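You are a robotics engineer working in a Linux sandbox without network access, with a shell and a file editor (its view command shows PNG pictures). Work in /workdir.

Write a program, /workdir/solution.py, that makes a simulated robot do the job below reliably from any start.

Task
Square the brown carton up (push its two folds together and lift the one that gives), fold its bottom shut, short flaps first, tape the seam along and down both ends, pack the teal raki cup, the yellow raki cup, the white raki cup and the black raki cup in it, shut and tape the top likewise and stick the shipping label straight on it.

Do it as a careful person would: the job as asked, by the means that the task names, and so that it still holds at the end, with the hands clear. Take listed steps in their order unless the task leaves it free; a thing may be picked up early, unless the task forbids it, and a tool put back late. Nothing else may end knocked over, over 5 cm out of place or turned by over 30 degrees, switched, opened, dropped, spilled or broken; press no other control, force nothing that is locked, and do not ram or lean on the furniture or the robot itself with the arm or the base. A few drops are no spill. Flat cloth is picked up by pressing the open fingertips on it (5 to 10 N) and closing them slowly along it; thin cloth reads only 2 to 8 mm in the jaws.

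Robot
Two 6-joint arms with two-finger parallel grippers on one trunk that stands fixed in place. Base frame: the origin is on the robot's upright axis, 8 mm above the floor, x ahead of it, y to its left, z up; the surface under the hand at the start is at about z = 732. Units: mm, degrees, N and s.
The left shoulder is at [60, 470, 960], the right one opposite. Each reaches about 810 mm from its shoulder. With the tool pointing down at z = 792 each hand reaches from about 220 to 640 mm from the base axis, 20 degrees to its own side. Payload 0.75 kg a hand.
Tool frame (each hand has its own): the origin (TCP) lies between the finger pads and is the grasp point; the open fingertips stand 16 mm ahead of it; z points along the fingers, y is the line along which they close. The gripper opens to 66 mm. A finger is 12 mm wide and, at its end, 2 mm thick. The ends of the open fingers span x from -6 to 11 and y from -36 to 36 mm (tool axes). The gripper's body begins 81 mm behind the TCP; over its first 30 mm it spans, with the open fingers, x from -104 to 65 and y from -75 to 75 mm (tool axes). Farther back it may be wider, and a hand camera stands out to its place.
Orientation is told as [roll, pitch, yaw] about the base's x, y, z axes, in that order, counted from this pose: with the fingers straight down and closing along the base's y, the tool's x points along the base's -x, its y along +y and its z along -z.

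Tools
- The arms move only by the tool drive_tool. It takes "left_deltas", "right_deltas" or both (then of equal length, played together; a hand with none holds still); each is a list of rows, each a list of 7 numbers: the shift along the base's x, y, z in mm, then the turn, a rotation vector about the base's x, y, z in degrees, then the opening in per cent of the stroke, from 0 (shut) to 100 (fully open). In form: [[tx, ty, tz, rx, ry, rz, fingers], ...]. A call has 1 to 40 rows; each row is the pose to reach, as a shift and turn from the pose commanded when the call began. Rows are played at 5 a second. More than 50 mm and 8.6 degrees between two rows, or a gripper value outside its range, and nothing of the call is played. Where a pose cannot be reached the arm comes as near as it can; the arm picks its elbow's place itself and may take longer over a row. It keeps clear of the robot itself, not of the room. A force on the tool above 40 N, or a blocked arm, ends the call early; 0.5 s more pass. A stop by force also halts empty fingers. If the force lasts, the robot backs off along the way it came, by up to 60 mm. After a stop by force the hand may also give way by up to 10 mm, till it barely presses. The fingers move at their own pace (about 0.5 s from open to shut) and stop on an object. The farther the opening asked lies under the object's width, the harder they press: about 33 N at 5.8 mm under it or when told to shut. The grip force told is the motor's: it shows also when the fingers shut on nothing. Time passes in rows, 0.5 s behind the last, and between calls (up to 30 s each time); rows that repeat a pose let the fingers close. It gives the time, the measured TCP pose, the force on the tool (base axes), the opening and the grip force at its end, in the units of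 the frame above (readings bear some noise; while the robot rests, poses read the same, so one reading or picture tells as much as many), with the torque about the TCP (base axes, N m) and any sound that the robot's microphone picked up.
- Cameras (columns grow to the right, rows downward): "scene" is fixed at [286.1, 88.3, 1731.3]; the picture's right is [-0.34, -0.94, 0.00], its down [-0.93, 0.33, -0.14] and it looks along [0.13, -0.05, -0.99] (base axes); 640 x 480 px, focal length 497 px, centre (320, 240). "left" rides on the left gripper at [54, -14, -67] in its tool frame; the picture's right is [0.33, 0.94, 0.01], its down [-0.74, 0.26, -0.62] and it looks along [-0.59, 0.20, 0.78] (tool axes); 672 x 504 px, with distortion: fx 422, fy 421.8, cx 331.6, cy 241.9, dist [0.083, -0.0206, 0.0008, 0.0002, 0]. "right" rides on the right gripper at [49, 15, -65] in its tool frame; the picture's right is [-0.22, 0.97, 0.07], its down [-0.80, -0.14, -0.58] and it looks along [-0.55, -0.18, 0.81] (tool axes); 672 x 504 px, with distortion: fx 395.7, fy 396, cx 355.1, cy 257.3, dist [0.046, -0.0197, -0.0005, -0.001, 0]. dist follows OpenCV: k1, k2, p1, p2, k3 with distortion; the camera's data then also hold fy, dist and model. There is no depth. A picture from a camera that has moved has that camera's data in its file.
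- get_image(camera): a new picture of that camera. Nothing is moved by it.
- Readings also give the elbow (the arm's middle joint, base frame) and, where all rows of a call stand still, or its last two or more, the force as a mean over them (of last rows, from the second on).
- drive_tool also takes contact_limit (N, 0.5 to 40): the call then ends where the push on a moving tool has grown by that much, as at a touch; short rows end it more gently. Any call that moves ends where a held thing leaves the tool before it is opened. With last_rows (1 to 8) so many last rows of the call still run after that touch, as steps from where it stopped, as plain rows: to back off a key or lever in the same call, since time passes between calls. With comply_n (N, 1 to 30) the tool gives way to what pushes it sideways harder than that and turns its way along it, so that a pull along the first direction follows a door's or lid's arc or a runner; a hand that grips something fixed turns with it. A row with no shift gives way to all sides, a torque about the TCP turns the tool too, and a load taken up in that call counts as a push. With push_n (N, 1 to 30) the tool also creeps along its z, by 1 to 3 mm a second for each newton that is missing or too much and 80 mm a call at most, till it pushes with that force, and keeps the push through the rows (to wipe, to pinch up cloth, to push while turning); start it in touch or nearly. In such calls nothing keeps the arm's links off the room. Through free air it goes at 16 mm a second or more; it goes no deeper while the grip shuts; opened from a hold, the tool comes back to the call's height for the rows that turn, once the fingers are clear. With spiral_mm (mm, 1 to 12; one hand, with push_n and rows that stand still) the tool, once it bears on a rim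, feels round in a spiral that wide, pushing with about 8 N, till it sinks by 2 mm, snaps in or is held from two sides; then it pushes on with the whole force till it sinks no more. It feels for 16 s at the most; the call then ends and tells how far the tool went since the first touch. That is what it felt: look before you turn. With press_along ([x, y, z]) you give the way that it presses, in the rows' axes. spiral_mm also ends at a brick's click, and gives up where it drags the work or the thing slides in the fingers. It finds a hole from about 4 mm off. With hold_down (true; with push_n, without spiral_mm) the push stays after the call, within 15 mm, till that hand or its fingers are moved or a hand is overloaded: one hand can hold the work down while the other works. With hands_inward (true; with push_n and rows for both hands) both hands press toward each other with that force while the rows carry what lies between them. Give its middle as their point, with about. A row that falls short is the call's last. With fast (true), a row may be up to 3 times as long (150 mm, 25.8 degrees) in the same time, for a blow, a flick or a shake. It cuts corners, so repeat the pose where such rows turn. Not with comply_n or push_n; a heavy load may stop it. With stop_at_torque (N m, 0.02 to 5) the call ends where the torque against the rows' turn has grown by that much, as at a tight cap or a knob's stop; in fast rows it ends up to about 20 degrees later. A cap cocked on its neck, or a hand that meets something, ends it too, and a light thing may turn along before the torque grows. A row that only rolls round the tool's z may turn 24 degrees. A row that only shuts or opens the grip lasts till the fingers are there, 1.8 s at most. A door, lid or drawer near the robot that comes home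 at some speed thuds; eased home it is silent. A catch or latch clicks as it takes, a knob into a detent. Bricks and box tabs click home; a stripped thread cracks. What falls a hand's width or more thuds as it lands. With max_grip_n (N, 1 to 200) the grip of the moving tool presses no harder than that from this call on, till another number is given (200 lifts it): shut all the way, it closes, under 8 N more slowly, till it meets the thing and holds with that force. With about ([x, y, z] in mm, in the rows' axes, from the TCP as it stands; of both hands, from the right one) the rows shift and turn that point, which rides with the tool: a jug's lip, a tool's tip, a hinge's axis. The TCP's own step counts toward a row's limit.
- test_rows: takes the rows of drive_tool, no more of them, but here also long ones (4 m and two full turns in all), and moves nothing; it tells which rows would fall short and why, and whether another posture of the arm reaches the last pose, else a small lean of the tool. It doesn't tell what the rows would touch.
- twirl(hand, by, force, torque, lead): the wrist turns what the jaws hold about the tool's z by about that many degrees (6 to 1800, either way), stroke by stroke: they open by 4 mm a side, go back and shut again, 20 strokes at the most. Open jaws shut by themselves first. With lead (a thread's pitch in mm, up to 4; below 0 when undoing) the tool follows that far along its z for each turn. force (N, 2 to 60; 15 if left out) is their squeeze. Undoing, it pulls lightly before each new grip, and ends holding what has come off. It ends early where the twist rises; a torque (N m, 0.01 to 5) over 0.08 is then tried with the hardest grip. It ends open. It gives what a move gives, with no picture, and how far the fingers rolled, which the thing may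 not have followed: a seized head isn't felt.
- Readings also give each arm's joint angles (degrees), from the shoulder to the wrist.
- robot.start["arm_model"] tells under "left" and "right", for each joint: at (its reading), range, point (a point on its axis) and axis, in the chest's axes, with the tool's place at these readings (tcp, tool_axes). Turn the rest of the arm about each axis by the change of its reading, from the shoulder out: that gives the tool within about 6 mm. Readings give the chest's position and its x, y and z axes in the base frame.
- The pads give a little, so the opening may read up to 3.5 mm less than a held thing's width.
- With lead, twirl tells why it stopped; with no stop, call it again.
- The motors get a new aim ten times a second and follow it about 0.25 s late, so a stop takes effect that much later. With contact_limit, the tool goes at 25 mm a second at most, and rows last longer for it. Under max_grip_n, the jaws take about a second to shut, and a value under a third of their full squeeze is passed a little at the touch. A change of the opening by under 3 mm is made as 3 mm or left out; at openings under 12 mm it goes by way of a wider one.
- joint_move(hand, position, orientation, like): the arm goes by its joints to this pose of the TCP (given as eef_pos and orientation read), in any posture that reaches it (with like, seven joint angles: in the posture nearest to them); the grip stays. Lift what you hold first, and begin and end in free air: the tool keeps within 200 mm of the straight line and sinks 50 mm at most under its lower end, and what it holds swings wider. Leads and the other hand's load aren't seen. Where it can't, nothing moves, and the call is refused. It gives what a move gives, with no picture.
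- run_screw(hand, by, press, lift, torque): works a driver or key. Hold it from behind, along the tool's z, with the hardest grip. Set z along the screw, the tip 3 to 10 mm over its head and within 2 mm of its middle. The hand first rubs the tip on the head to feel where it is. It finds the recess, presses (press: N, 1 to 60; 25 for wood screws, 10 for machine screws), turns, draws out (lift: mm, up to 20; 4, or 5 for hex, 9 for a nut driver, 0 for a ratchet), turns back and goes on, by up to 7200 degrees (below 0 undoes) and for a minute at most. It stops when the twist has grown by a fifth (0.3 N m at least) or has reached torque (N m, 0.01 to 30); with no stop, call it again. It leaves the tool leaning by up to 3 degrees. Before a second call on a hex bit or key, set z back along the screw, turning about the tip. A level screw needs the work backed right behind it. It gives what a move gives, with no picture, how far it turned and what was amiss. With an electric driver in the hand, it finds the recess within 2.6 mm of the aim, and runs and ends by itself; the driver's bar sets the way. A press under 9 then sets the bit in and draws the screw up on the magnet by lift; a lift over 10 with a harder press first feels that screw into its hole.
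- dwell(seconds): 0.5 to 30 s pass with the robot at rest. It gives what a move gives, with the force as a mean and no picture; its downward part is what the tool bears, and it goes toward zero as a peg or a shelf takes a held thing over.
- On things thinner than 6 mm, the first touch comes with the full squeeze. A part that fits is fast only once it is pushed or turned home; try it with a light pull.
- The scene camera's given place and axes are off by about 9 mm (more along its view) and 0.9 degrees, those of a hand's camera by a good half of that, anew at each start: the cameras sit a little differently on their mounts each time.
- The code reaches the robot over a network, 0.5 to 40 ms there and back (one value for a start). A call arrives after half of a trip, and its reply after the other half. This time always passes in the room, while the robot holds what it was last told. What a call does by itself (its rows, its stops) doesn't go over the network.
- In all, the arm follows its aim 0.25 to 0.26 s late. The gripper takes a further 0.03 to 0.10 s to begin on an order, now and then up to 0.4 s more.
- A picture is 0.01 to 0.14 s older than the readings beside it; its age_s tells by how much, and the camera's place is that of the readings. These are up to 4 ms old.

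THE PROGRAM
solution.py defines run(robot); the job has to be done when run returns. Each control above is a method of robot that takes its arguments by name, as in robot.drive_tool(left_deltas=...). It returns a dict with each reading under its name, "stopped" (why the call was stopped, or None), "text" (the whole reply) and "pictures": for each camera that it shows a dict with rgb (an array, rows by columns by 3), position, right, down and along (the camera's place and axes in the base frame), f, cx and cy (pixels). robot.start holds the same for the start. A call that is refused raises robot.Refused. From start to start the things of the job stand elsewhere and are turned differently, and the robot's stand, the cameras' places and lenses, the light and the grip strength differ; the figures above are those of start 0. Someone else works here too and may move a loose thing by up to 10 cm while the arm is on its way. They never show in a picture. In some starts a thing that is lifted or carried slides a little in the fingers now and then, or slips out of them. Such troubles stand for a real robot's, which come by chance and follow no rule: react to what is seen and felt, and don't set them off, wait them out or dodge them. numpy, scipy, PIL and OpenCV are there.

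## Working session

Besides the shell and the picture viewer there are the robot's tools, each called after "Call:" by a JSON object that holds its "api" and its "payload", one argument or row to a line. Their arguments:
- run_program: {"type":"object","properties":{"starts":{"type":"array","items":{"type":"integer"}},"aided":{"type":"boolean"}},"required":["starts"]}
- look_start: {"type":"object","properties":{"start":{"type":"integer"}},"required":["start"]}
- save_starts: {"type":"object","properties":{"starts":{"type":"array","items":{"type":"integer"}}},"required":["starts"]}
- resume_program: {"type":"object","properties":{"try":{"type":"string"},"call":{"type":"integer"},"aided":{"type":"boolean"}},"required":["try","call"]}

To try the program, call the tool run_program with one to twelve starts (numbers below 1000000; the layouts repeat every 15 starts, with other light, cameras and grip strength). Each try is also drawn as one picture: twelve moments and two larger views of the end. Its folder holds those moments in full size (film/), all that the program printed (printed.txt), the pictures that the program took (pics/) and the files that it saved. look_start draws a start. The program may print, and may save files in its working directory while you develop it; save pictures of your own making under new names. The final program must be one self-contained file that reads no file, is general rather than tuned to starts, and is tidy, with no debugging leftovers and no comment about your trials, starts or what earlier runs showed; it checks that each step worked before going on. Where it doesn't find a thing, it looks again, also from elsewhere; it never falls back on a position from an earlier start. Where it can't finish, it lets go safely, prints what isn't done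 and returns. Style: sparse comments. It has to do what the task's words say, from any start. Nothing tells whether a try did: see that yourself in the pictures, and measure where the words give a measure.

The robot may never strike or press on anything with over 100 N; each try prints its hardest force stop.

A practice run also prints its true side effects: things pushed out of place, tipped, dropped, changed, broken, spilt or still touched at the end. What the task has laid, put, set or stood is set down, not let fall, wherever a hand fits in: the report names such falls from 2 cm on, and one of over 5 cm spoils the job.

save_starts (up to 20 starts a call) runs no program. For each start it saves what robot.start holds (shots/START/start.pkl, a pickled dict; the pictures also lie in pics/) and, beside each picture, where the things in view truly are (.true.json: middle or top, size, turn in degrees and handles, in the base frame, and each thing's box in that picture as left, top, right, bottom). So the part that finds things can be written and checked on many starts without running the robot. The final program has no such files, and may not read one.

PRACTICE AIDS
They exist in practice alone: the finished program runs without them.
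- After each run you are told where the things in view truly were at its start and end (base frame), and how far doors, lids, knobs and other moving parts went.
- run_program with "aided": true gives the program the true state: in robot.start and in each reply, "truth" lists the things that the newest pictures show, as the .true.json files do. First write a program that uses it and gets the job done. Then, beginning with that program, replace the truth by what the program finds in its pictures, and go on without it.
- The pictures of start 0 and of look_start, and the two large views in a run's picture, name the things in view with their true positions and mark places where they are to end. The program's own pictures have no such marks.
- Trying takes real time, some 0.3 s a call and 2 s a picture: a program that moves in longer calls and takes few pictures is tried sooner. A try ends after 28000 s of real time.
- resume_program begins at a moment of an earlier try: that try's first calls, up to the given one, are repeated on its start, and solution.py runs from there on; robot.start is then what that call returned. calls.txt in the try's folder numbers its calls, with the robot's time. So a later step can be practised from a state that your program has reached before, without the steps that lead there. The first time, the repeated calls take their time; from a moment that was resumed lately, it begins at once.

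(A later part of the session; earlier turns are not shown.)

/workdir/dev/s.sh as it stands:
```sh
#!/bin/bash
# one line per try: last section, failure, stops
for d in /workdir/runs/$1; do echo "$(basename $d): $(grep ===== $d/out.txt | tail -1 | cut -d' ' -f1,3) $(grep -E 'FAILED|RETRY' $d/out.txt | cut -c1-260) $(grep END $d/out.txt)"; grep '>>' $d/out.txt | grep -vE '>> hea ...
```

Call:
{"api": "run_program", "payload": {
  "starts": [98,99,100,101,102,103,104,109],
  "aided": true
}}

```text
start 98: the program ran to its end; ended at 1914 s after 839 calls; force stops 0; side effects: none; picture: runs/116_start98/film.png
truly, at the start (base frame, mm): brown carton middle [497.0, 267.0, 748.0], turned -110.0 degrees; teal raki cup middle [452.0, -5.0, 772.0], turned 129.0 degrees; brown carton inside top [460.0, 280.0, 819.0], turned -110.0 degrees; yellow raki cup middle [489.0, -66.0, 772.0], turned 131.0 degrees; white raki cup middle [411.0, -99.0, 772.0], turned 158.0 degrees; black raki cup middle [325.0, -15.0, 772.0], turned -65.0 degrees; shipping label middle [525.0, -204.0, 821.0], turned -90.0 degrees; brown carton back bottom flap middle [373.0, 163.0, 756.0], turned to 0.0 degrees (shut 90.0, open 0.0); brown carton right bottom flap middle [368.0, 138.0, 750.0], turned to -0.0 degrees (shut 90.0, open 0.0); brown carton back wall middle [450.0, 135.0, 756.0], turned to 178.0 degrees (shut 90.0, open 0.0); brown carton front bottom flap middle [420.0, 294.0, 748.0], turned to 0.0 degrees (shut 90.0, open 0.0); brown carton left bottom flap middle [433.0, 317.0, 754.0], turned to 0.0 degrees (shut 90.0, open 0.0); brown carton right wall middle [441.0, 111.0, 750.0], turned to 2.0 degrees (shut 90.0, open 0.0); brown carton left wall middle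 [505.0, 291.0, 754.0], turned to 2.0 degrees (shut 90.0, open 0.0); brown carton back top flap middle [526.0, 108.0, 756.0], turned to 0.0 degrees (shut 90.0, open 0.0); brown carton right top flap middle [514.0, 85.0, 750.0], turned to -0.0 degrees (shut 90.0, open 0.0)
truly, at the end (base frame, mm): brown carton middle [481.0, 22.0, 793.0], turned -132.0 degrees; shipping label middle [448.0, 54.0, 841.0], turned -41.0 degrees; red tape gun middle [461.0, 540.0, 775.0], turned 16.0 degrees; blue t-shirt middle [554.0, -511.0, 772.0], its own corners (two of the hem, then the upper outer ends) [[500.0, -536.0, 751.0], [524.0, -489.0, 748.0], [565.0, -545.0, 747.0], [548.0, -366.0, 753.0]], the middle of its top edge [592.0, -472.0, 748.0], 20% lying open
truly, parts that move: brown carton back bottom flap turns from 90 (shut) to 0 (open) degrees: 0 at the start, -9.4 to 90.4 on the way, 90 at the end; brown carton right bottom flap turns from 90 (shut) to 0 (open) degrees: -0 at the start, -0 to 105.8 on the way, 89.7 at the end; brown carton back wall turns from 90 (shut) to 0 (open) degrees: 178 at the start, 45 to 178 on the way, 90.5 at the end; brown carton front bottom flap turns from 90 (shut) to 0 (open) degrees: 0 at the start, -0.2 to 90.3 on the way, 90 at the end; brown carton left bottom flap turns from 90 (shut) to 0 (open) degrees: 0 at the start, 0 to 104.6 on the way, 89.7 at the end; brown carton right wall turns from 90 (shut) to 0 (open) degrees: 2 at the start, 2 to 91.8 on the way, 89.5 at the end; brown carton left wall turns from 90 (shut) to 0 (open) degrees: 2 at the start, 2 to 135 on the way, 89.5 at the end; brown carton back top flap turns from 90 (shut) to 0 (open) degrees: 0 at the start, -5.2 to 90.3 on the way, 90.2 at the end

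start 99: the program ran to its end; ended at 1962 s after 867 calls; force stops 0; side effects: none; picture: runs/116_start99/film.png
truly, at the start (base frame, mm): brown carton middle [360.0, 185.0, 736.0], turned -86.0 degrees; teal raki cup middle [441.0, -218.0, 759.0], turned -174.0 degrees; brown carton inside top [321.0, 182.0, 808.0], turned -86.0 degrees; yellow raki cup middle [533.0, -28.0, 759.0], turned -179.0 degrees; white raki cup middle [356.0, -90.0, 759.0], turned -73.0 degrees; black raki cup middle [349.0, -220.0, 759.0], turned -17.0 degrees; shipping label middle [546.0, -266.0, 809.0], turned -91.0 degrees; brown carton left bottom flap middle [281.0, 204.0, 742.0], turned to 0.0 degrees (shut 90.0, open 0.0); brown carton left wall middle [358.0, 210.0, 742.0], turned to 2.0 degrees (shut 90.0, open 0.0); brown carton front bottom flap middle [279.0, 179.0, 736.0], turned to 0.0 degrees (shut 90.0, open 0.0); brown carton back bottom flap middle [289.0, 39.0, 745.0], turned to 0.0 degrees (shut 90.0, open 0.0); brown carton back wall middle [370.0, 45.0, 745.0], turned to 178.0 degrees (shut 90.0, open 0.0); brown carton left top flap middle [436.0, 215.0, 742.0], turned to 0.0 degrees (shut 90.0, open 0.0); brown carton right bottom flap middle [295.0, 15.0, 738.0], turned to -0.0 degrees (shut 90.0, open 0.0); brown carton right wall middle [372.0, 20.0, 738.0], turned to 2.0 degrees (shut 90.0, open 0.0); brown carton front top flap middle [441.0, 191.0, 736.0], turned to 0.0 degrees (shut 90.0, open 0.0)
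truly, at the end (base frame, mm): shipping label middle [445.0, 65.0, 829.0], turned -41.0 degrees; red tape gun middle [397.0, 429.0, 763.0], turned -4.0 degrees; slate slab middle [381.0, 693.0, 746.0], turned -85.0 degrees; blue t-shirt middle [564.0, -588.0, 761.0], its own corners (two of the hem, then the upper outer ends) [[511.0, -616.0, 740.0], [532.0, -567.0, 736.0], [576.0, -621.0, 735.0], [549.0, -443.0, 741.0]], the middle of its top edge [600.0, -547.0, 736.0], 20% lying open
truly, parts that move: brown carton left bottom flap turns from 90 (shut) to 0 (open) degrees: 0 at the start, 0 to 105.2 on the way, 89.7 at the end; brown carton left wall turns from 90 (shut) to 0 (open) degrees: 2 at the start, 2 to 135 on the way, 89.7 at the end; brown carton front bottom flap turns from 90 (shut) to 0 (open) degrees: 0 at the start, 0 to 90.3 on the way, 90 at the end; brown carton back bottom flap turns from 90 (shut) to 0 (open) degrees: 0 at the start, -12.7 to 90.4 on the way, 90 at the end; brown carton back wall turns from 90 (shut) to 0 (open) degrees: 178 at the start, 45 to 178 on the way, 90.3 at the end; brown carton left top flap turns from 90 (shut) to 0 (open) degrees: 0 at the start, 0 to 104.9 on the way, 90 at the end; brown carton right bottom flap turns from 90 (shut) to 0 (open) degrees: -0 at the start, -0 to 105.3 on the way, 89.7 at the end; brown carton right wall turns from 90 (shut) to 0 (open) degrees: 2 at the start, 2 to 135 on the way, 89.7 at the end

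start 100: the program ran to its end; ended at 2263 s after 937 calls; force stops 0; side effects: none; picture: runs/116_start100/film.png
truly, at the start (base frame, mm): brown carton middle [445.0, 216.0, 736.0], turned -46.0 degrees; teal raki cup middle [511.0, -132.0, 759.0], turned 174.0 degrees; brown carton inside top [416.0, 189.0, 808.0], turned -46.0 degrees; yellow raki cup middle [383.0, -344.0, 759.0], turned 33.0 degrees; white raki cup middle [429.0, -16.0, 759.0], turned -61.0 degrees; black raki cup middle [330.0, -137.0, 759.0], turned 114.0 degrees; shipping label middle [552.0, -290.0, 810.0], turned -76.0 degrees; brown carton left bottom flap middle [372.0, 181.0, 743.0], turned to 0.0 degrees (shut 90.0, open 0.0); label feeder middle [578.0, -284.0, 772.0], turned -76.0 degrees; brown carton front bottom flap middle [386.0, 160.0, 736.0], turned to -0.0 degrees (shut 90.0, open 0.0); brown carton back bottom flap middle [483.0, 59.0, 745.0], turned to 0.0 degrees (shut 90.0, open 0.0); brown carton left wall middle [428.0, 234.0, 743.0], turned to 2.0 degrees (shut 90.0, open 0.0); brown carton back wall middle [542.0, 115.0, 745.0], turned to 178.0 degrees (shut 90.0, open 0.0); brown carton left top flap middle [484.0, 288.0, 743.0], turned to 0.0 degrees (shut 90.0, open 0.0); brown carton front top flap middle [504.0, 272.0, 736.0], turned to -0.0 degrees (shut 90.0, open 0.0); brown carton back top flap middle [600.0, 171.0, 745.0], turned to 0.0 degrees (shut 90.0, open 0.0)
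truly, at the end (base frame, mm): brown carton middle [489.0, 19.0, 782.0], turned -133.0 degrees; shipping label middle [459.0, 49.0, 829.0], turned -42.0 degrees; blue t-shirt middle [490.0, -612.0, 761.0], its own corners (two of the hem, then the upper outer ends) [[433.0, -629.0, 740.0], [463.0, -585.0, 736.0], [496.0, -646.0, 736.0], [503.0, -466.0, 742.0]], the middle of its top edge [533.0, -578.0, 736.0], 20% lying open; clay leaf middle [548.0, 642.0, 762.0], turned -96.0 degrees; red tape gun middle [569.0, 458.0, 763.0], turned -9.0 degrees; slate slab middle [552.0, 682.0, 746.0], turned -96.0 degrees
truly, parts that move: brown carton left bottom flap turns from 90 (shut) to 0 (open) degrees: 0 at the start, 0 to 104 on the way, 89.7 at the end; brown carton front bottom flap turns from 90 (shut) to 0 (open) degrees: -0 at the start, -0 to 90.3 on the way, 90 at the end; brown carton back bottom flap turns from 90 (shut) to 0 (open) degrees: 0 at the start, -13.2 to 90.4 on the way, 90 at the end; brown carton left wall turns from 90 (shut) to 0 (open) degrees: 2 at the start, 2 to 135 on the way, 89.9 at the end; brown carton back wall turns from 90 (shut) to 0 (open) degrees: 178 at the start, 45 to 178 on the way, 90.1 at the end; brown carton left top flap turns from 90 (shut) to 0 (open) degrees: 0 at the start, 0 to 104.2 on the way, 90 at the end; brown carton front top flap turns from 90 (shut) to 0 (open) degrees: -0 at the start, -12.6 to 90.4 on the way, 90.3 at the end; brown carton back top flap turns from 90 (shut) to 0 (open) degrees: 0 at the start, -4.1 to 90.3 on the way, 90.2 at the end

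start 101: the program ran to its end; ended at 1999 s after 888 calls; force stops 0; side effects: none; picture: runs/116_start101/film.png
truly, at the start (base frame, mm): brown carton middle [459.0, 250.0, 747.0], turned -61.0 degrees; teal raki cup middle [561.0, -29.0, 770.0], turned -171.0 degrees; brown carton inside top [424.0, 231.0, 818.0], turned -61.0 degrees; yellow raki cup middle [312.0, 23.0, 770.0], turned -32.0 degrees; white raki cup middle [291.0, -247.0, 770.0], turned -114.0 degrees; black raki cup middle [327.0, -100.0, 770.0], turned -91.0 degrees; shipping label middle [521.0, -149.0, 820.0], turned -108.0 degrees; brown carton left wall middle [446.0, 272.0, 753.0], turned to 2.0 degrees (shut 90.0, open 0.0); brown carton left bottom flap middle [379.0, 234.0, 753.0], turned to 0.0 degrees (shut 90.0, open 0.0); brown carton front bottom flap middle [388.0, 210.0, 747.0], turned to 0.0 degrees (shut 90.0, open 0.0); brown carton left top flap middle [514.0, 310.0, 753.0], turned to 0.0 degrees (shut 90.0, open 0.0); brown carton front top flap middle [530.0, 290.0, 747.0], turned to 0.0 degrees (shut 90.0, open 0.0); brown carton back wall middle [527.0, 128.0, 756.0], turned to 178.0 degrees (shut 90.0, open 0.0); brown carton back bottom flap middle [456.0, 88.0, 756.0], turned to 0.0 degrees (shut 90.0, open 0.0); label feeder middle [546.0, -158.0, 782.0], turned -108.0 degrees; brown carton back top flap middle [598.0, 168.0, 756.0], turned to 0.0 degrees (shut 90.0, open 0.0)
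truly, at the end (base frame, mm): brown carton middle [475.0, 29.0, 792.0], turned -131.0 degrees; shipping label middle [443.0, 60.0, 840.0], turned -40.0 degrees; blue t-shirt middle [474.0, -583.0, 771.0], its own corners (two of the hem, then the upper outer ends) [[419.0, -605.0, 751.0], [445.0, -559.0, 747.0], [483.0, -616.0, 746.0], [473.0, -437.0, 752.0]], the middle of its top edge [514.0, -545.0, 747.0], 20% lying open; red tape gun middle [502.0, 452.0, 774.0], turned -14.0 degrees; slate slab middle [415.0, 710.0, 758.0], turned -90.0 degrees
truly, parts that move: brown carton left wall turns from 90 (shut) to 0 (open) degrees: 2 at the start, 2 to 135 on the way, 89.8 at the end; brown carton left bottom flap turns from 90 (shut) to 0 (open) degrees: 0 at the start, 0 to 105.2 on the way, 89.7 at the end; brown carton front bottom flap turns from 90 (shut) to 0 (open) degrees: 0 at the start, 0 to 90.3 on the way, 90 at the end; brown carton left top flap turns from 90 (shut) to 0 (open) degrees: 0 at the start, 0 to 106 on the way, 90 at the end; brown carton front top flap turns from 90 (shut) to 0 (open) degrees: 0 at the start, -12.9 to 90.4 on the way, 90.3 at the end; brown carton back wall turns from 90 (shut) to 0 (open) degrees: 178 at the start, 45 to 178 on the way, 90.2 at the end; brown carton back bottom flap turns from 90 (shut) to 0 (open) degrees: 0 at the start, -13 to 90.4 on the way, 90 at the end; brown carton back top flap turns from 90 (shut) to 0 (open) degrees: 0 at the start, -4.9 to 90.3 on the way, 90.2 at the end

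start 102: the program ran to its end; ended at 1886 s after 840 calls; force stops 0; side effects: none; picture: runs/116_start102/film.png
truly, at the start (base frame, mm): teal raki cup middle [409.0, -262.0, 759.0], turned -95.0 degrees; brown carton inside top [466.0, 252.0, 808.0], turned -114.0 degrees; yellow raki cup middle [411.0, -135.0, 759.0], turned 41.0 degrees; white raki cup middle [419.0, -71.0, 759.0], turned 65.0 degrees; black raki cup middle [302.0, -256.0, 759.0], turned -63.0 degrees; shipping label middle [578.0, -192.0, 809.0], turned -95.0 degrees; brown carton back bottom flap middle [371.0, 142.0, 745.0], turned to 0.0 degrees (shut 90.0, open 0.0); brown carton right bottom flap middle [364.0, 117.0, 738.0], turned to -0.0 degrees (shut 90.0, open 0.0); brown carton back wall middle [445.0, 108.0, 745.0], turned to 178.0 degrees (shut 90.0, open 0.0); brown carton right wall middle [435.0, 85.0, 738.0], turned to 2.0 degrees (shut 90.0, open 0.0); brown carton right top flap middle [505.0, 53.0, 738.0], turned to -0.0 degrees (shut 90.0, open 0.0); brown carton back top flap middle [519.0, 75.0, 745.0], turned to 0.0 degrees (shut 90.0, open 0.0); brown carton front bottom flap middle [428.0, 269.0, 736.0], turned to -0.0 degrees (shut 90.0, open 0.0); brown carton left bottom flap middle [442.0, 290.0, 742.0], turned to 0.0 degrees (shut 90.0, open 0.0); brown carton left wall middle [513.0, 259.0, 742.0], turned to 2.0 degrees (shut 90.0, open 0.0); brown carton front top flap middle [577.0, 202.0, 736.0], turned to -0.0 degrees (shut 90.0, open 0.0)
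truly, at the end (base frame, mm): brown carton middle [483.0, 31.0, 782.0], turned -131.0 degrees; shipping label middle [451.0, 60.0, 829.0], turned -39.0 degrees; red tape gun middle [448.0, 442.0, 763.0], turned 20.0 degrees; blue t-shirt middle [516.0, -578.0, 761.0], its own corners (two of the hem, then the upper outer ends) [[461.0, -601.0, 740.0], [487.0, -555.0, 736.0], [526.0, -612.0, 735.0], [515.0, -433.0, 741.0]], the middle of its top edge [556.0, -540.0, 736.0], 20% lying open
truly, parts that move: brown carton back bottom flap turns from 90 (shut) to 0 (open) degrees: 0 at the start, -11.4 to 90.4 on the way, 90 at the end; brown carton right bottom flap turns from 90 (shut) to 0 (open) degrees: -0 at the start, -0 to 105.7 on the way, 89.7 at the end; brown carton back wall turns from 90 (shut) to 0 (open) degrees: 178 at the start, 45 to 178 on the way, 90.1 at the end; brown carton right wall turns from 90 (shut) to 0 (open) degrees: 2 at the start, 2 to 92.3 on the way, 89.9 at the end; brown carton right top flap turns from 90 (shut) to 0 (open) degrees: -0 at the start, -0.1 to 106.6 on the way, 90 at the end; brown carton back top flap turns from 90 (shut) to 0 (open) degrees: 0 at the start, -3 to 90.3 on the way, 90.2 at the end; brown carton front bottom flap turns from 90 (shut) to 0 (open) degrees: -0 at the start, -0.1 to 90.3 on the way, 90 at the end; brown carton left bottom flap turns from 90 (shut) to 0 (open) degrees: 0 at the start, 0 to 106 on the way, 89.7 at the end

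start 103: the program ran to its end; ended at 1950 s after 853 calls; force stops 0; side effects: none; picture: runs/116_start103/film.png
truly, at the start (base frame, mm): brown carton middle [476.0, 282.0, 746.0], turned -79.0 degrees; teal raki cup middle [432.0, -302.0, 770.0], turned 134.0 degrees; brown carton inside top [437.0, 274.0, 818.0], turned -79.0 degrees; yellow raki cup middle [517.0, 2.0, 770.0], turned -104.0 degrees; white raki cup middle [355.0, -33.0, 770.0], turned -45.0 degrees; black raki cup middle [342.0, 139.0, 770.0], turned 177.0 degrees; shipping label middle [603.0, -181.0, 820.0], turned -103.0 degrees; brown carton left bottom flap middle [395.0, 291.0, 752.0], turned to 0.0 degrees (shut 90.0, open 0.0); brown carton front bottom flap middle [396.0, 266.0, 746.0], turned to -0.0 degrees (shut 90.0, open 0.0); brown carton left wall middle [471.0, 306.0, 752.0], turned to 2.0 degrees (shut 90.0, open 0.0); brown carton back bottom flap middle [423.0, 129.0, 755.0], turned to 0.0 degrees (shut 90.0, open 0.0); brown carton back wall middle [503.0, 145.0, 755.0], turned to 178.0 degrees (shut 90.0, open 0.0); blue t-shirt middle [554.0, -578.0, 771.0], its own corners (two of the hem, then the upper outer ends) [[500.0, -602.0, 750.0], [524.0, -555.0, 746.0], [564.0, -612.0, 745.0], [550.0, -432.0, 751.0]], the middle of its top edge [593.0, -539.0, 746.0], 20% lying open; brown carton left top flap middle [547.0, 322.0, 752.0], turned to 0.0 degrees (shut 90.0, open 0.0); brown carton front top flap middle [555.0, 298.0, 746.0], turned to -0.0 degrees (shut 90.0, open 0.0); brown carton back top flap middle [583.0, 160.0, 755.0], turned to 0.0 degrees (shut 90.0, open 0.0)
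truly, at the end (base frame, mm): brown carton middle [481.0, 29.0, 792.0], turned -131.0 degrees; shipping label middle [448.0, 60.0, 839.0], turned -40.0 degrees; clay rosette middle [448.0, 676.0, 774.0], turned -74.0 degrees; red tape gun middle [499.0, 478.0, 773.0], turned 13.0 degrees; blue t-shirt middle [554.0, -578.0, 771.0], its own corners (two of the hem, then the upper outer ends) [[500.0, -602.0, 750.0], [524.0, -555.0, 746.0], [564.0, -612.0, 745.0], [550.0, -432.0, 751.0]], the middle of its top edge [593.0, -539.0, 746.0], 20% lying open; clay rosette middle [426.0, 749.0, 774.0], turned -74.0 degrees; clay leaf middle [522.0, 698.0, 775.0], turned -74.0 degrees; slate slab middle [511.0, 734.0, 758.0], turned -74.0 degrees; clay leaf middle [500.0, 771.0, 775.0], turned -74.0 degrees; loop handle middle [595.0, 720.0, 785.0], turned 16.0 degrees
truly, parts that move: brown carton left bottom flap turns from 90 (shut) to 0 (open) degrees: 0 at the start, 0 to 104.8 on the way, 89.7 at the end; brown carton front bottom flap turns from 90 (shut) to 0 (open) degrees: -0 at the start, -0 to 90.3 on the way, 90 at the end; brown carton left wall turns from 90 (shut) to 0 (open) degrees: 2 at the start, 2 to 135 on the way, 89.7 at the end; brown carton back bottom flap turns from 90 (shut) to 0 (open) degrees: 0 at the start, -8.8 to 90.4 on the way, 90 at the end; brown carton back wall turns from 90 (shut) to 0 (open) degrees: 178 at the start, 45 to 178 on the way, 90.3 at the end; brown carton left top flap turns from 90 (shut) to 0 (open) degrees: 0 at the start, 0 to 104.1 on the way, 89.9 at the end; brown carton front top flap turns from 90 (shut) to 0 (open) degrees: -0 at the start, -9.2 to 90.4 on the way, 90.3 at the end; brown carton back top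 flap turns from 90 (shut) to 0 (open) degrees: 0 at the start, -4.5 to 90.3 on the way, 90.2 at the end

start 104: the program ran to its end; ended at 2008 s after 910 calls; force stops 0; side effects: none; picture: runs/116_start104/film.png
truly, at the start (base frame, mm): brown carton middle [455.0, 132.0, 745.0], turned -109.0 degrees; teal raki cup middle [333.0, -139.0, 768.0], turned -117.0 degrees; brown carton inside top [418.0, 145.0, 817.0], turned -109.0 degrees; yellow raki cup middle [431.0, -168.0, 768.0], turned -6.0 degrees; white raki cup middle [345.0, -245.0, 768.0], turned 53.0 degrees; black raki cup middle [589.0, -82.0, 768.0], turned -60.0 degrees; shipping label middle [578.0, -266.0, 818.0], turned -86.0 degrees; brown carton back bottom flap middle [333.0, 26.0, 754.0], turned to 0.0 degrees (shut 90.0, open 0.0); brown carton front bottom flap middle [378.0, 159.0, 745.0], turned to 0.0 degrees (shut 90.0, open 0.0); brown carton left bottom flap middle [390.0, 181.0, 751.0], turned to 0.0 degrees (shut 90.0, open 0.0); brown carton back wall middle [410.0, 0.0, 754.0], turned to 178.0 degrees (shut 90.0, open 0.0); brown carton left wall middle [463.0, 156.0, 751.0], turned to 2.0 degrees (shut 90.0, open 0.0); brown carton right wall middle [402.0, -24.0, 747.0], turned to 2.0 degrees (shut 90.0, open 0.0); brown carton back top flap middle [487.0, -26.0, 754.0], turned to 0.0 degrees (shut 90.0, open 0.0); brown carton left top flap middle [537.0, 131.0, 751.0], turned to 0.0 degrees (shut 90.0, open 0.0); brown carton front top flap middle [532.0, 106.0, 745.0], turned to 0.0 degrees (shut 90.0, open 0.0)
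truly, at the end (base frame, mm): brown carton middle [478.0, 31.0, 791.0], turned -132.0 degrees; shipping label middle [443.0, 61.0, 839.0], turned -42.0 degrees; clay rosette middle [411.0, 662.0, 772.0], turned -51.0 degrees; red tape gun middle [466.0, 414.0, 772.0], turned -8.0 degrees; blue t-shirt middle [495.0, -630.0, 770.0], its own corners (two of the hem, then the upper outer ends) [[439.0, -650.0, 749.0], [466.0, -605.0, 745.0], [502.0, -664.0, 744.0], [500.0, -484.0, 750.0]], the middle of its top edge [536.0, -594.0, 745.0], 20% lying open; clay rosette middle [411.0, 708.0, 772.0], turned -93.0 degrees; clay leaf middle [496.0, 645.0, 771.0], turned -84.0 degrees; slate slab middle [488.0, 665.0, 755.0], turned -93.0 degrees; clay leaf middle [490.0, 704.0, 771.0], turned -93.0 degrees; loop handle middle [566.0, 621.0, 782.0], turned -3.0 degrees; loop handle middle [569.0, 701.0, 782.0], turned -3.0 degrees
truly, parts that move: brown carton back bottom flap turns from 90 (shut) to 0 (open) degrees: 0 at the start, -11.6 to 90.4 on the way, 90 at the end; brown carton front bottom flap turns from 90 (shut) to 0 (open) degrees: 0 at the start, -0.1 to 90.3 on the way, 90 at the end; brown carton left bottom flap turns from 90 (shut) to 0 (open) degrees: 0 at the start, 0 to 104.6 on the way, 89.7 at the end; brown carton back wall turns from 90 (shut) to 0 (open) degrees: 178 at the start, 45 to 178 on the way, 90.3 at the end; brown carton left wall turns from 90 (shut) to 0 (open) degrees: 2 at the start, 2 to 135 on the way, 89.7 at the end; brown carton right wall turns from 90 (shut) to 0 (open) degrees: 2 at the start, 2 to 92.3 on the way, 89.7 at the end; brown carton back top flap turns from 90 (shut) to 0 (open) degrees: 0 at the start, -6.1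 to 90.3 on the way, 90.2 at the end; brown carton left top flap turns from 90 (shut) to 0 (open) degrees: 0 at the start, 0 to 104.8 on the way, 90 at the end

start 109: the program ran to its end; ended at 2092 s after 929 calls; force stops 1, the hardest at 42 N; side effects: none; picture: runs/116_start109/film.png
truly, at the start (base frame, mm): teal raki cup middle [313.0, -239.0, 757.0], turned 135.0 degrees; brown carton inside top [323.0, 150.0, 805.0], turned -87.0 degrees; yellow raki cup middle [393.0, -349.0, 757.0], turned -101.0 degrees; white raki cup middle [561.0, -103.0, 757.0], turned 135.0 degrees; black raki cup middle [435.0, -174.0, 757.0], turned -135.0 degrees; shipping label middle [575.0, -322.0, 807.0], turned -57.0 degrees; brown carton back bottom flap middle [289.0, 8.0, 743.0], turned to 0.0 degrees (shut 90.0, open 0.0); label feeder middle [597.0, -307.0, 769.0], turned -57.0 degrees; brown carton back wall middle [370.0, 12.0, 743.0], turned to 178.0 degrees (shut 90.0, open 0.0); brown carton front bottom flap middle [281.0, 147.0, 734.0], turned to 0.0 degrees (shut 90.0, open 0.0); brown carton left bottom flap middle [283.0, 173.0, 740.0], turned to 0.0 degrees (shut 90.0, open 0.0); brown carton left wall middle [361.0, 177.0, 740.0], turned to 2.0 degrees (shut 90.0, open 0.0); brown carton back top flap middle [451.0, 17.0, 743.0], turned to 0.0 degrees (shut 90.0, open 0.0); brown carton right top flap middle [449.0, -8.0, 736.0], turned to -0.0 degrees (shut 90.0, open 0.0); brown carton front top flap middle [443.0, 157.0, 734.0], turned to 0.0 degrees (shut 90.0, open 0.0); brown carton left top flap middle [438.0, 181.0, 740.0], turned to 0.0 degrees (shut 90.0, open 0.0)
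truly, at the end (base frame, mm): brown carton middle [476.0, 29.0, 779.0], turned -131.0 degrees; shipping label middle [441.0, 60.0, 827.0], turned -40.0 degrees; clay leaf middle [352.0, 567.0, 760.0], turned -56.0 degrees; clay rosette middle [304.0, 622.0, 760.0], turned -105.0 degrees; loop handle middle [424.0, 578.0, 771.0], turned -17.0 degrees; clay rosette middle [283.0, 657.0, 760.0], turned -84.0 degrees; slate slab middle [366.0, 623.0, 744.0], turned -84.0 degrees; clay leaf middle [361.0, 665.0, 760.0], turned -84.0 degrees; red tape gun middle [402.0, 387.0, 761.0], turned 13.0 degrees; loop handle middle [440.0, 674.0, 771.0], turned 6.0 degrees; blue t-shirt middle [576.0, -655.0, 758.0], its own corners (two of the hem, then the upper outer ends) [[524.0, -683.0, 738.0], [545.0, -634.0, 734.0], [589.0, -687.0, 733.0], [559.0, -510.0, 739.0]], the middle of its top edge [612.0, -612.0, 734.0], 20% lying open; unfired casserole middle [360.0, 854.0, 800.0], turned -84.0 degrees
truly, parts that move: brown carton back bottom flap turns from 90 (shut) to 0 (open) degrees: 0 at the start, -11 to 90.4 on the way, 90 at the end; brown carton back wall turns from 90 (shut) to 0 (open) degrees: 178 at the start, 45 to 178 on the way, 90.4 at the end; brown carton front bottom flap turns from 90 (shut) to 0 (open) degrees: 0 at the start, -0.2 to 90.3 on the way, 90 at the end; brown carton left bottom flap turns from 90 (shut) to 0 (open) degrees: 0 at the start, 0 to 103.4 on the way, 89.7 at the end; brown carton left wall turns from 90 (shut) to 0 (open) degrees: 2 at the start, 2 to 135 on the way, 89.6 at the end; brown carton back top flap turns from 90 (shut) to 0 (open) degrees: 0 at the start, -4.7 to 90.3 on the way, 90.2 at the end; brown carton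 right top flap turns from 90 (shut) to 0 (open) degrees: -0 at the start, -0 to 104.3 on the way, 90 at the end; brown carton front top flap turns from 90 (shut) to 0 (open) degrees: 0 at the start, -9.5 to 90.4 on the way, 90.3 at the end
```

```bash
cd /workdir && ls && wc -l src/* && dev/s.sh '116_*'
```

```text
dev
exp
finals
old
p
pics
runs
shots
solution.py
src
start0
view
   151 src/10_geometry.py
   151 src/20_arm.py
   239 src/25_motion.py
    60 src/30_camera.py
    88 src/35_calibration.py
    57 src/40_carton.py
    97 src/45_vision.py
   256 src/50_things.py
   125 src/60_holds.py
   213 src/70_bench.py
   780 src/80_job.py
    24 src/90_run.py
  2241 total
116_start100: #935 rest #357 RETRY the roller does not get over the carton's edge ['tape2107', 'lay_tape2149']
#435 RETRY the roller does not get over the carton's edge ['tape2107', 'lay_tape2149'] #937 END t 2263.2 cpu 133
116_start101: #886 rest  #888 END t 1999.5 cpu 105
116_start102: #838 rest  #840 END t 1886.4 cpu 100
116_start103: #851 rest  #853 END t 1949.6 cpu 107
116_start104: #908 rest  #910 END t 2007.7 cpu 114
116_start109: #927 rest #164 RETRY stopped in row 23 (left hand): the held thing left the tool; the commanded pose is now the measured one ['set_up1923', 'square1862', 'make_room1605', 'park_gun1735', 'take_gun1747', 'move439', 'play425']
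#243 RETRY stopped in row 10 (right hand): the force on the tool passed its limit at 42 N (the readings are from after the stop); the commanded pose is now the measured one ['set_up1923', 'square1867', '<genexpr>1867', '<genexpr>1866', 'crack1829', 'move439',  #929 END t 2092.1 cpu 129
#164 >> heard: thud | stopped in row 23 (left hand): the held thing left the tool; the commanded pose is now the measured one
#243 >> stopped in row 10 (right hand): the force on the tool passed its limit at 42 N (the readings are from after the stop); the commanded pose is now the measured one
116_start98: #837 rest  #839 END t 1913.9 cpu 107
116_start99: #865 rest  #867 END t 1962.5 cpu 108
```

```bash
cd /workdir && dev/k.sh '116_*'; cat dev/s.sh; cat dev/k.sh; cat dev/o.sh
```

```text
start100: crack25.0 |p47.5/p48.7 f1.76 [-111 -2 -41] |p47.7/p49.6 f1.68 [-110 -5 -40] |p48/p49.4 f1.9 [-111 -1 -42] red120/17 |p48.2/p49.3 f1.9 [-111 -6 -42] red118/17 |3.1 -2.1 -0.3 fit 0.88 [2.4 -29.6 0 ] 0.3 [2.5 -28.9 0 ] 0.5
start101: crack24.7 |p39.9/p41.1 f1.67 [-110 -0 -41] red121/17 |p43.6/p44.5 f1.88 [-110 -3 -42] [112 -2 -43] red119/17 |1.7 -1.7 -0 fit 0.86 [1.4 -26.5 0 ] 1.5 [1.6 -26.4 0 ] 1.3
start102: crack24.3 |p45/p47.1 f1.49 [-111 -1 -47] red0/17 |p46/p47.9 f1.84 [-112 -2 -46] red119/17 |5.3 -6 1.3 fit 0.78 [1.9 -27.1 0 ] 1.0 [2.2 -26.8 0 ] 1.3
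start103: crack24.9 |p48.2/p48.9 f1.5 [-111 -4 -43] [111 -3 -50] red120/17 |p45.8/p49.0 f1.63 [-110 1 -44] red120/17 |0.3 1.8 -0.4 fit 0.85 [2.7 -25.2 0 ] 1.3 [2.5 -25.4 0 ] 1.0
start104: crack24.3 |p47/p48.1 f1.78 [-111 -7 -42] [111 -5 -41] red118/17 |p47.2/p48.4 f2.01 [-111 -6 -41] red119/17 |-0.3 1.8 -1.7 fit 0.84 [0.1 -24.4 0 ] 0.4 [0.2 -24.3 0 ] 0.2
start109: crack25.1 |p43.5/p49.1 f1.52 [-110 -6 -50] [113 -9 -52] red120/17 |p46.3/p46.9 f1.6 [-112 -4 -39] [112 -3 -41] red119/17 |-1.2 0.4 -0.5 fit 0.85 [1.2 -25.1 0 ] 0.5 [1 -24.9 0 ] 0.5
start98: crack26.0 |p46.6/p47.3 f1.64 [-112 -2 -42] [113 -4 -40] red117/17 |p46.7/p48.0 f1.91 [-110 -3 -44] red123/17 |-0.9 1.1 -0.7 fit 0.90 [3.3 -24.1 0 ] 0.4 [2.8 -24.6 0 ] 0.3
start99: crack24.3 |p48.8/p50.0 f1.73 [-111 -2 -42] [112 -1 -40] red116/17 |p47.9/p49.3 f1.78 [-111 -4 -43] [112 -0 -44] red118/17 |11 1.6 0.7 fit 0.85 [1.7 -26.3 0 ] 0.3 [1.9 -26.5 0 ] 0.5
#!/bin/bash
# one line per try: last section, failure, stops
for d in /workdir/runs/$1; do echo "$(basename $d): $(grep ===== $d/out.txt | tail -1 | cut -d' ' -f1,3) $(grep -E 'FAILED|RETRY' $d/out.txt | cut -c1-260) $(grep END $d/out.txt)"; grep '>>' $d/out.txt | grep -vE '>> heard: (rip|snap|, )*$' | cut -c1-170 | head -${2:-4}; grep -A30 Traceback $d/printed.txt | tail -4; done
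#!/bin/bash
# key figures per try
for d in /workdir/runs/$1; do echo -n "$(basename $d | cut -d_ -f2): "; sed -E 's/ +/ /g; s/\[ /[/g; s/\.( |\])/\1/g; s/\.0 / /g' $d/out.txt | python3 -c "
import sys,re
o=[]
for l in sys.stdin:
    l=l.strip(); w=l.split()
    if len(w)<3: continue
    if w[1]=='crack': o.append('crack'+w[-1])
    if w[1]=='grip': o.append('|'+w[5]+'/'+w[-1]+' f'+w[6])
    if re.search(r'^#\d+ (-110 -\d+ -29|110 -30 66)',l): k=re.search(r'true (\[[^]]*\])',l)[1]; o[-1:]=[k] if o[-1].startswith('[-') and k[1]=='-' else o[-1:]+[k]
    if w[1]=='red': v=eval(l[l.index('['):]); o.append(f'red{min(v)}/{len(v)}')
    if w[1]=='over': o.append('|'+' '.join(w[2:7]))
    if w[1]=='label' and '[' in l: o.append(l[l.index('['):])
print(*o)"; done
#!/bin/bash
# usage: o.sh run_glob [from-section] : compact log
for d in /workdir/runs/$1; do echo "--- $(basename $d)"; sed -n "/===== ${2:-}/,\$p" $d/out.txt | sed -E 's/ +/ /g; s/\[ /[/g; s/ \]/]/g; s/ (bot LRFB|top)( (-?[01]|\?)){4}( |$)/ /g; s/ top( (-?[01]|\?)){4} / /; s/np.float64//g; s/ wall( (89|90|91|\?)){3} bot LRFB( (89|90|91|\?)){4} top/ top/; s/\.( |\])/\1/g; s/\.0 / /g' | sed -E '/>> heard:[^|]*$/{s/#[0-9]+ >> heard: /(/;s/$/)/;N;s/\n/ /}'; grep -A30 Traceback $d/printed.txt | tail -6; done
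```

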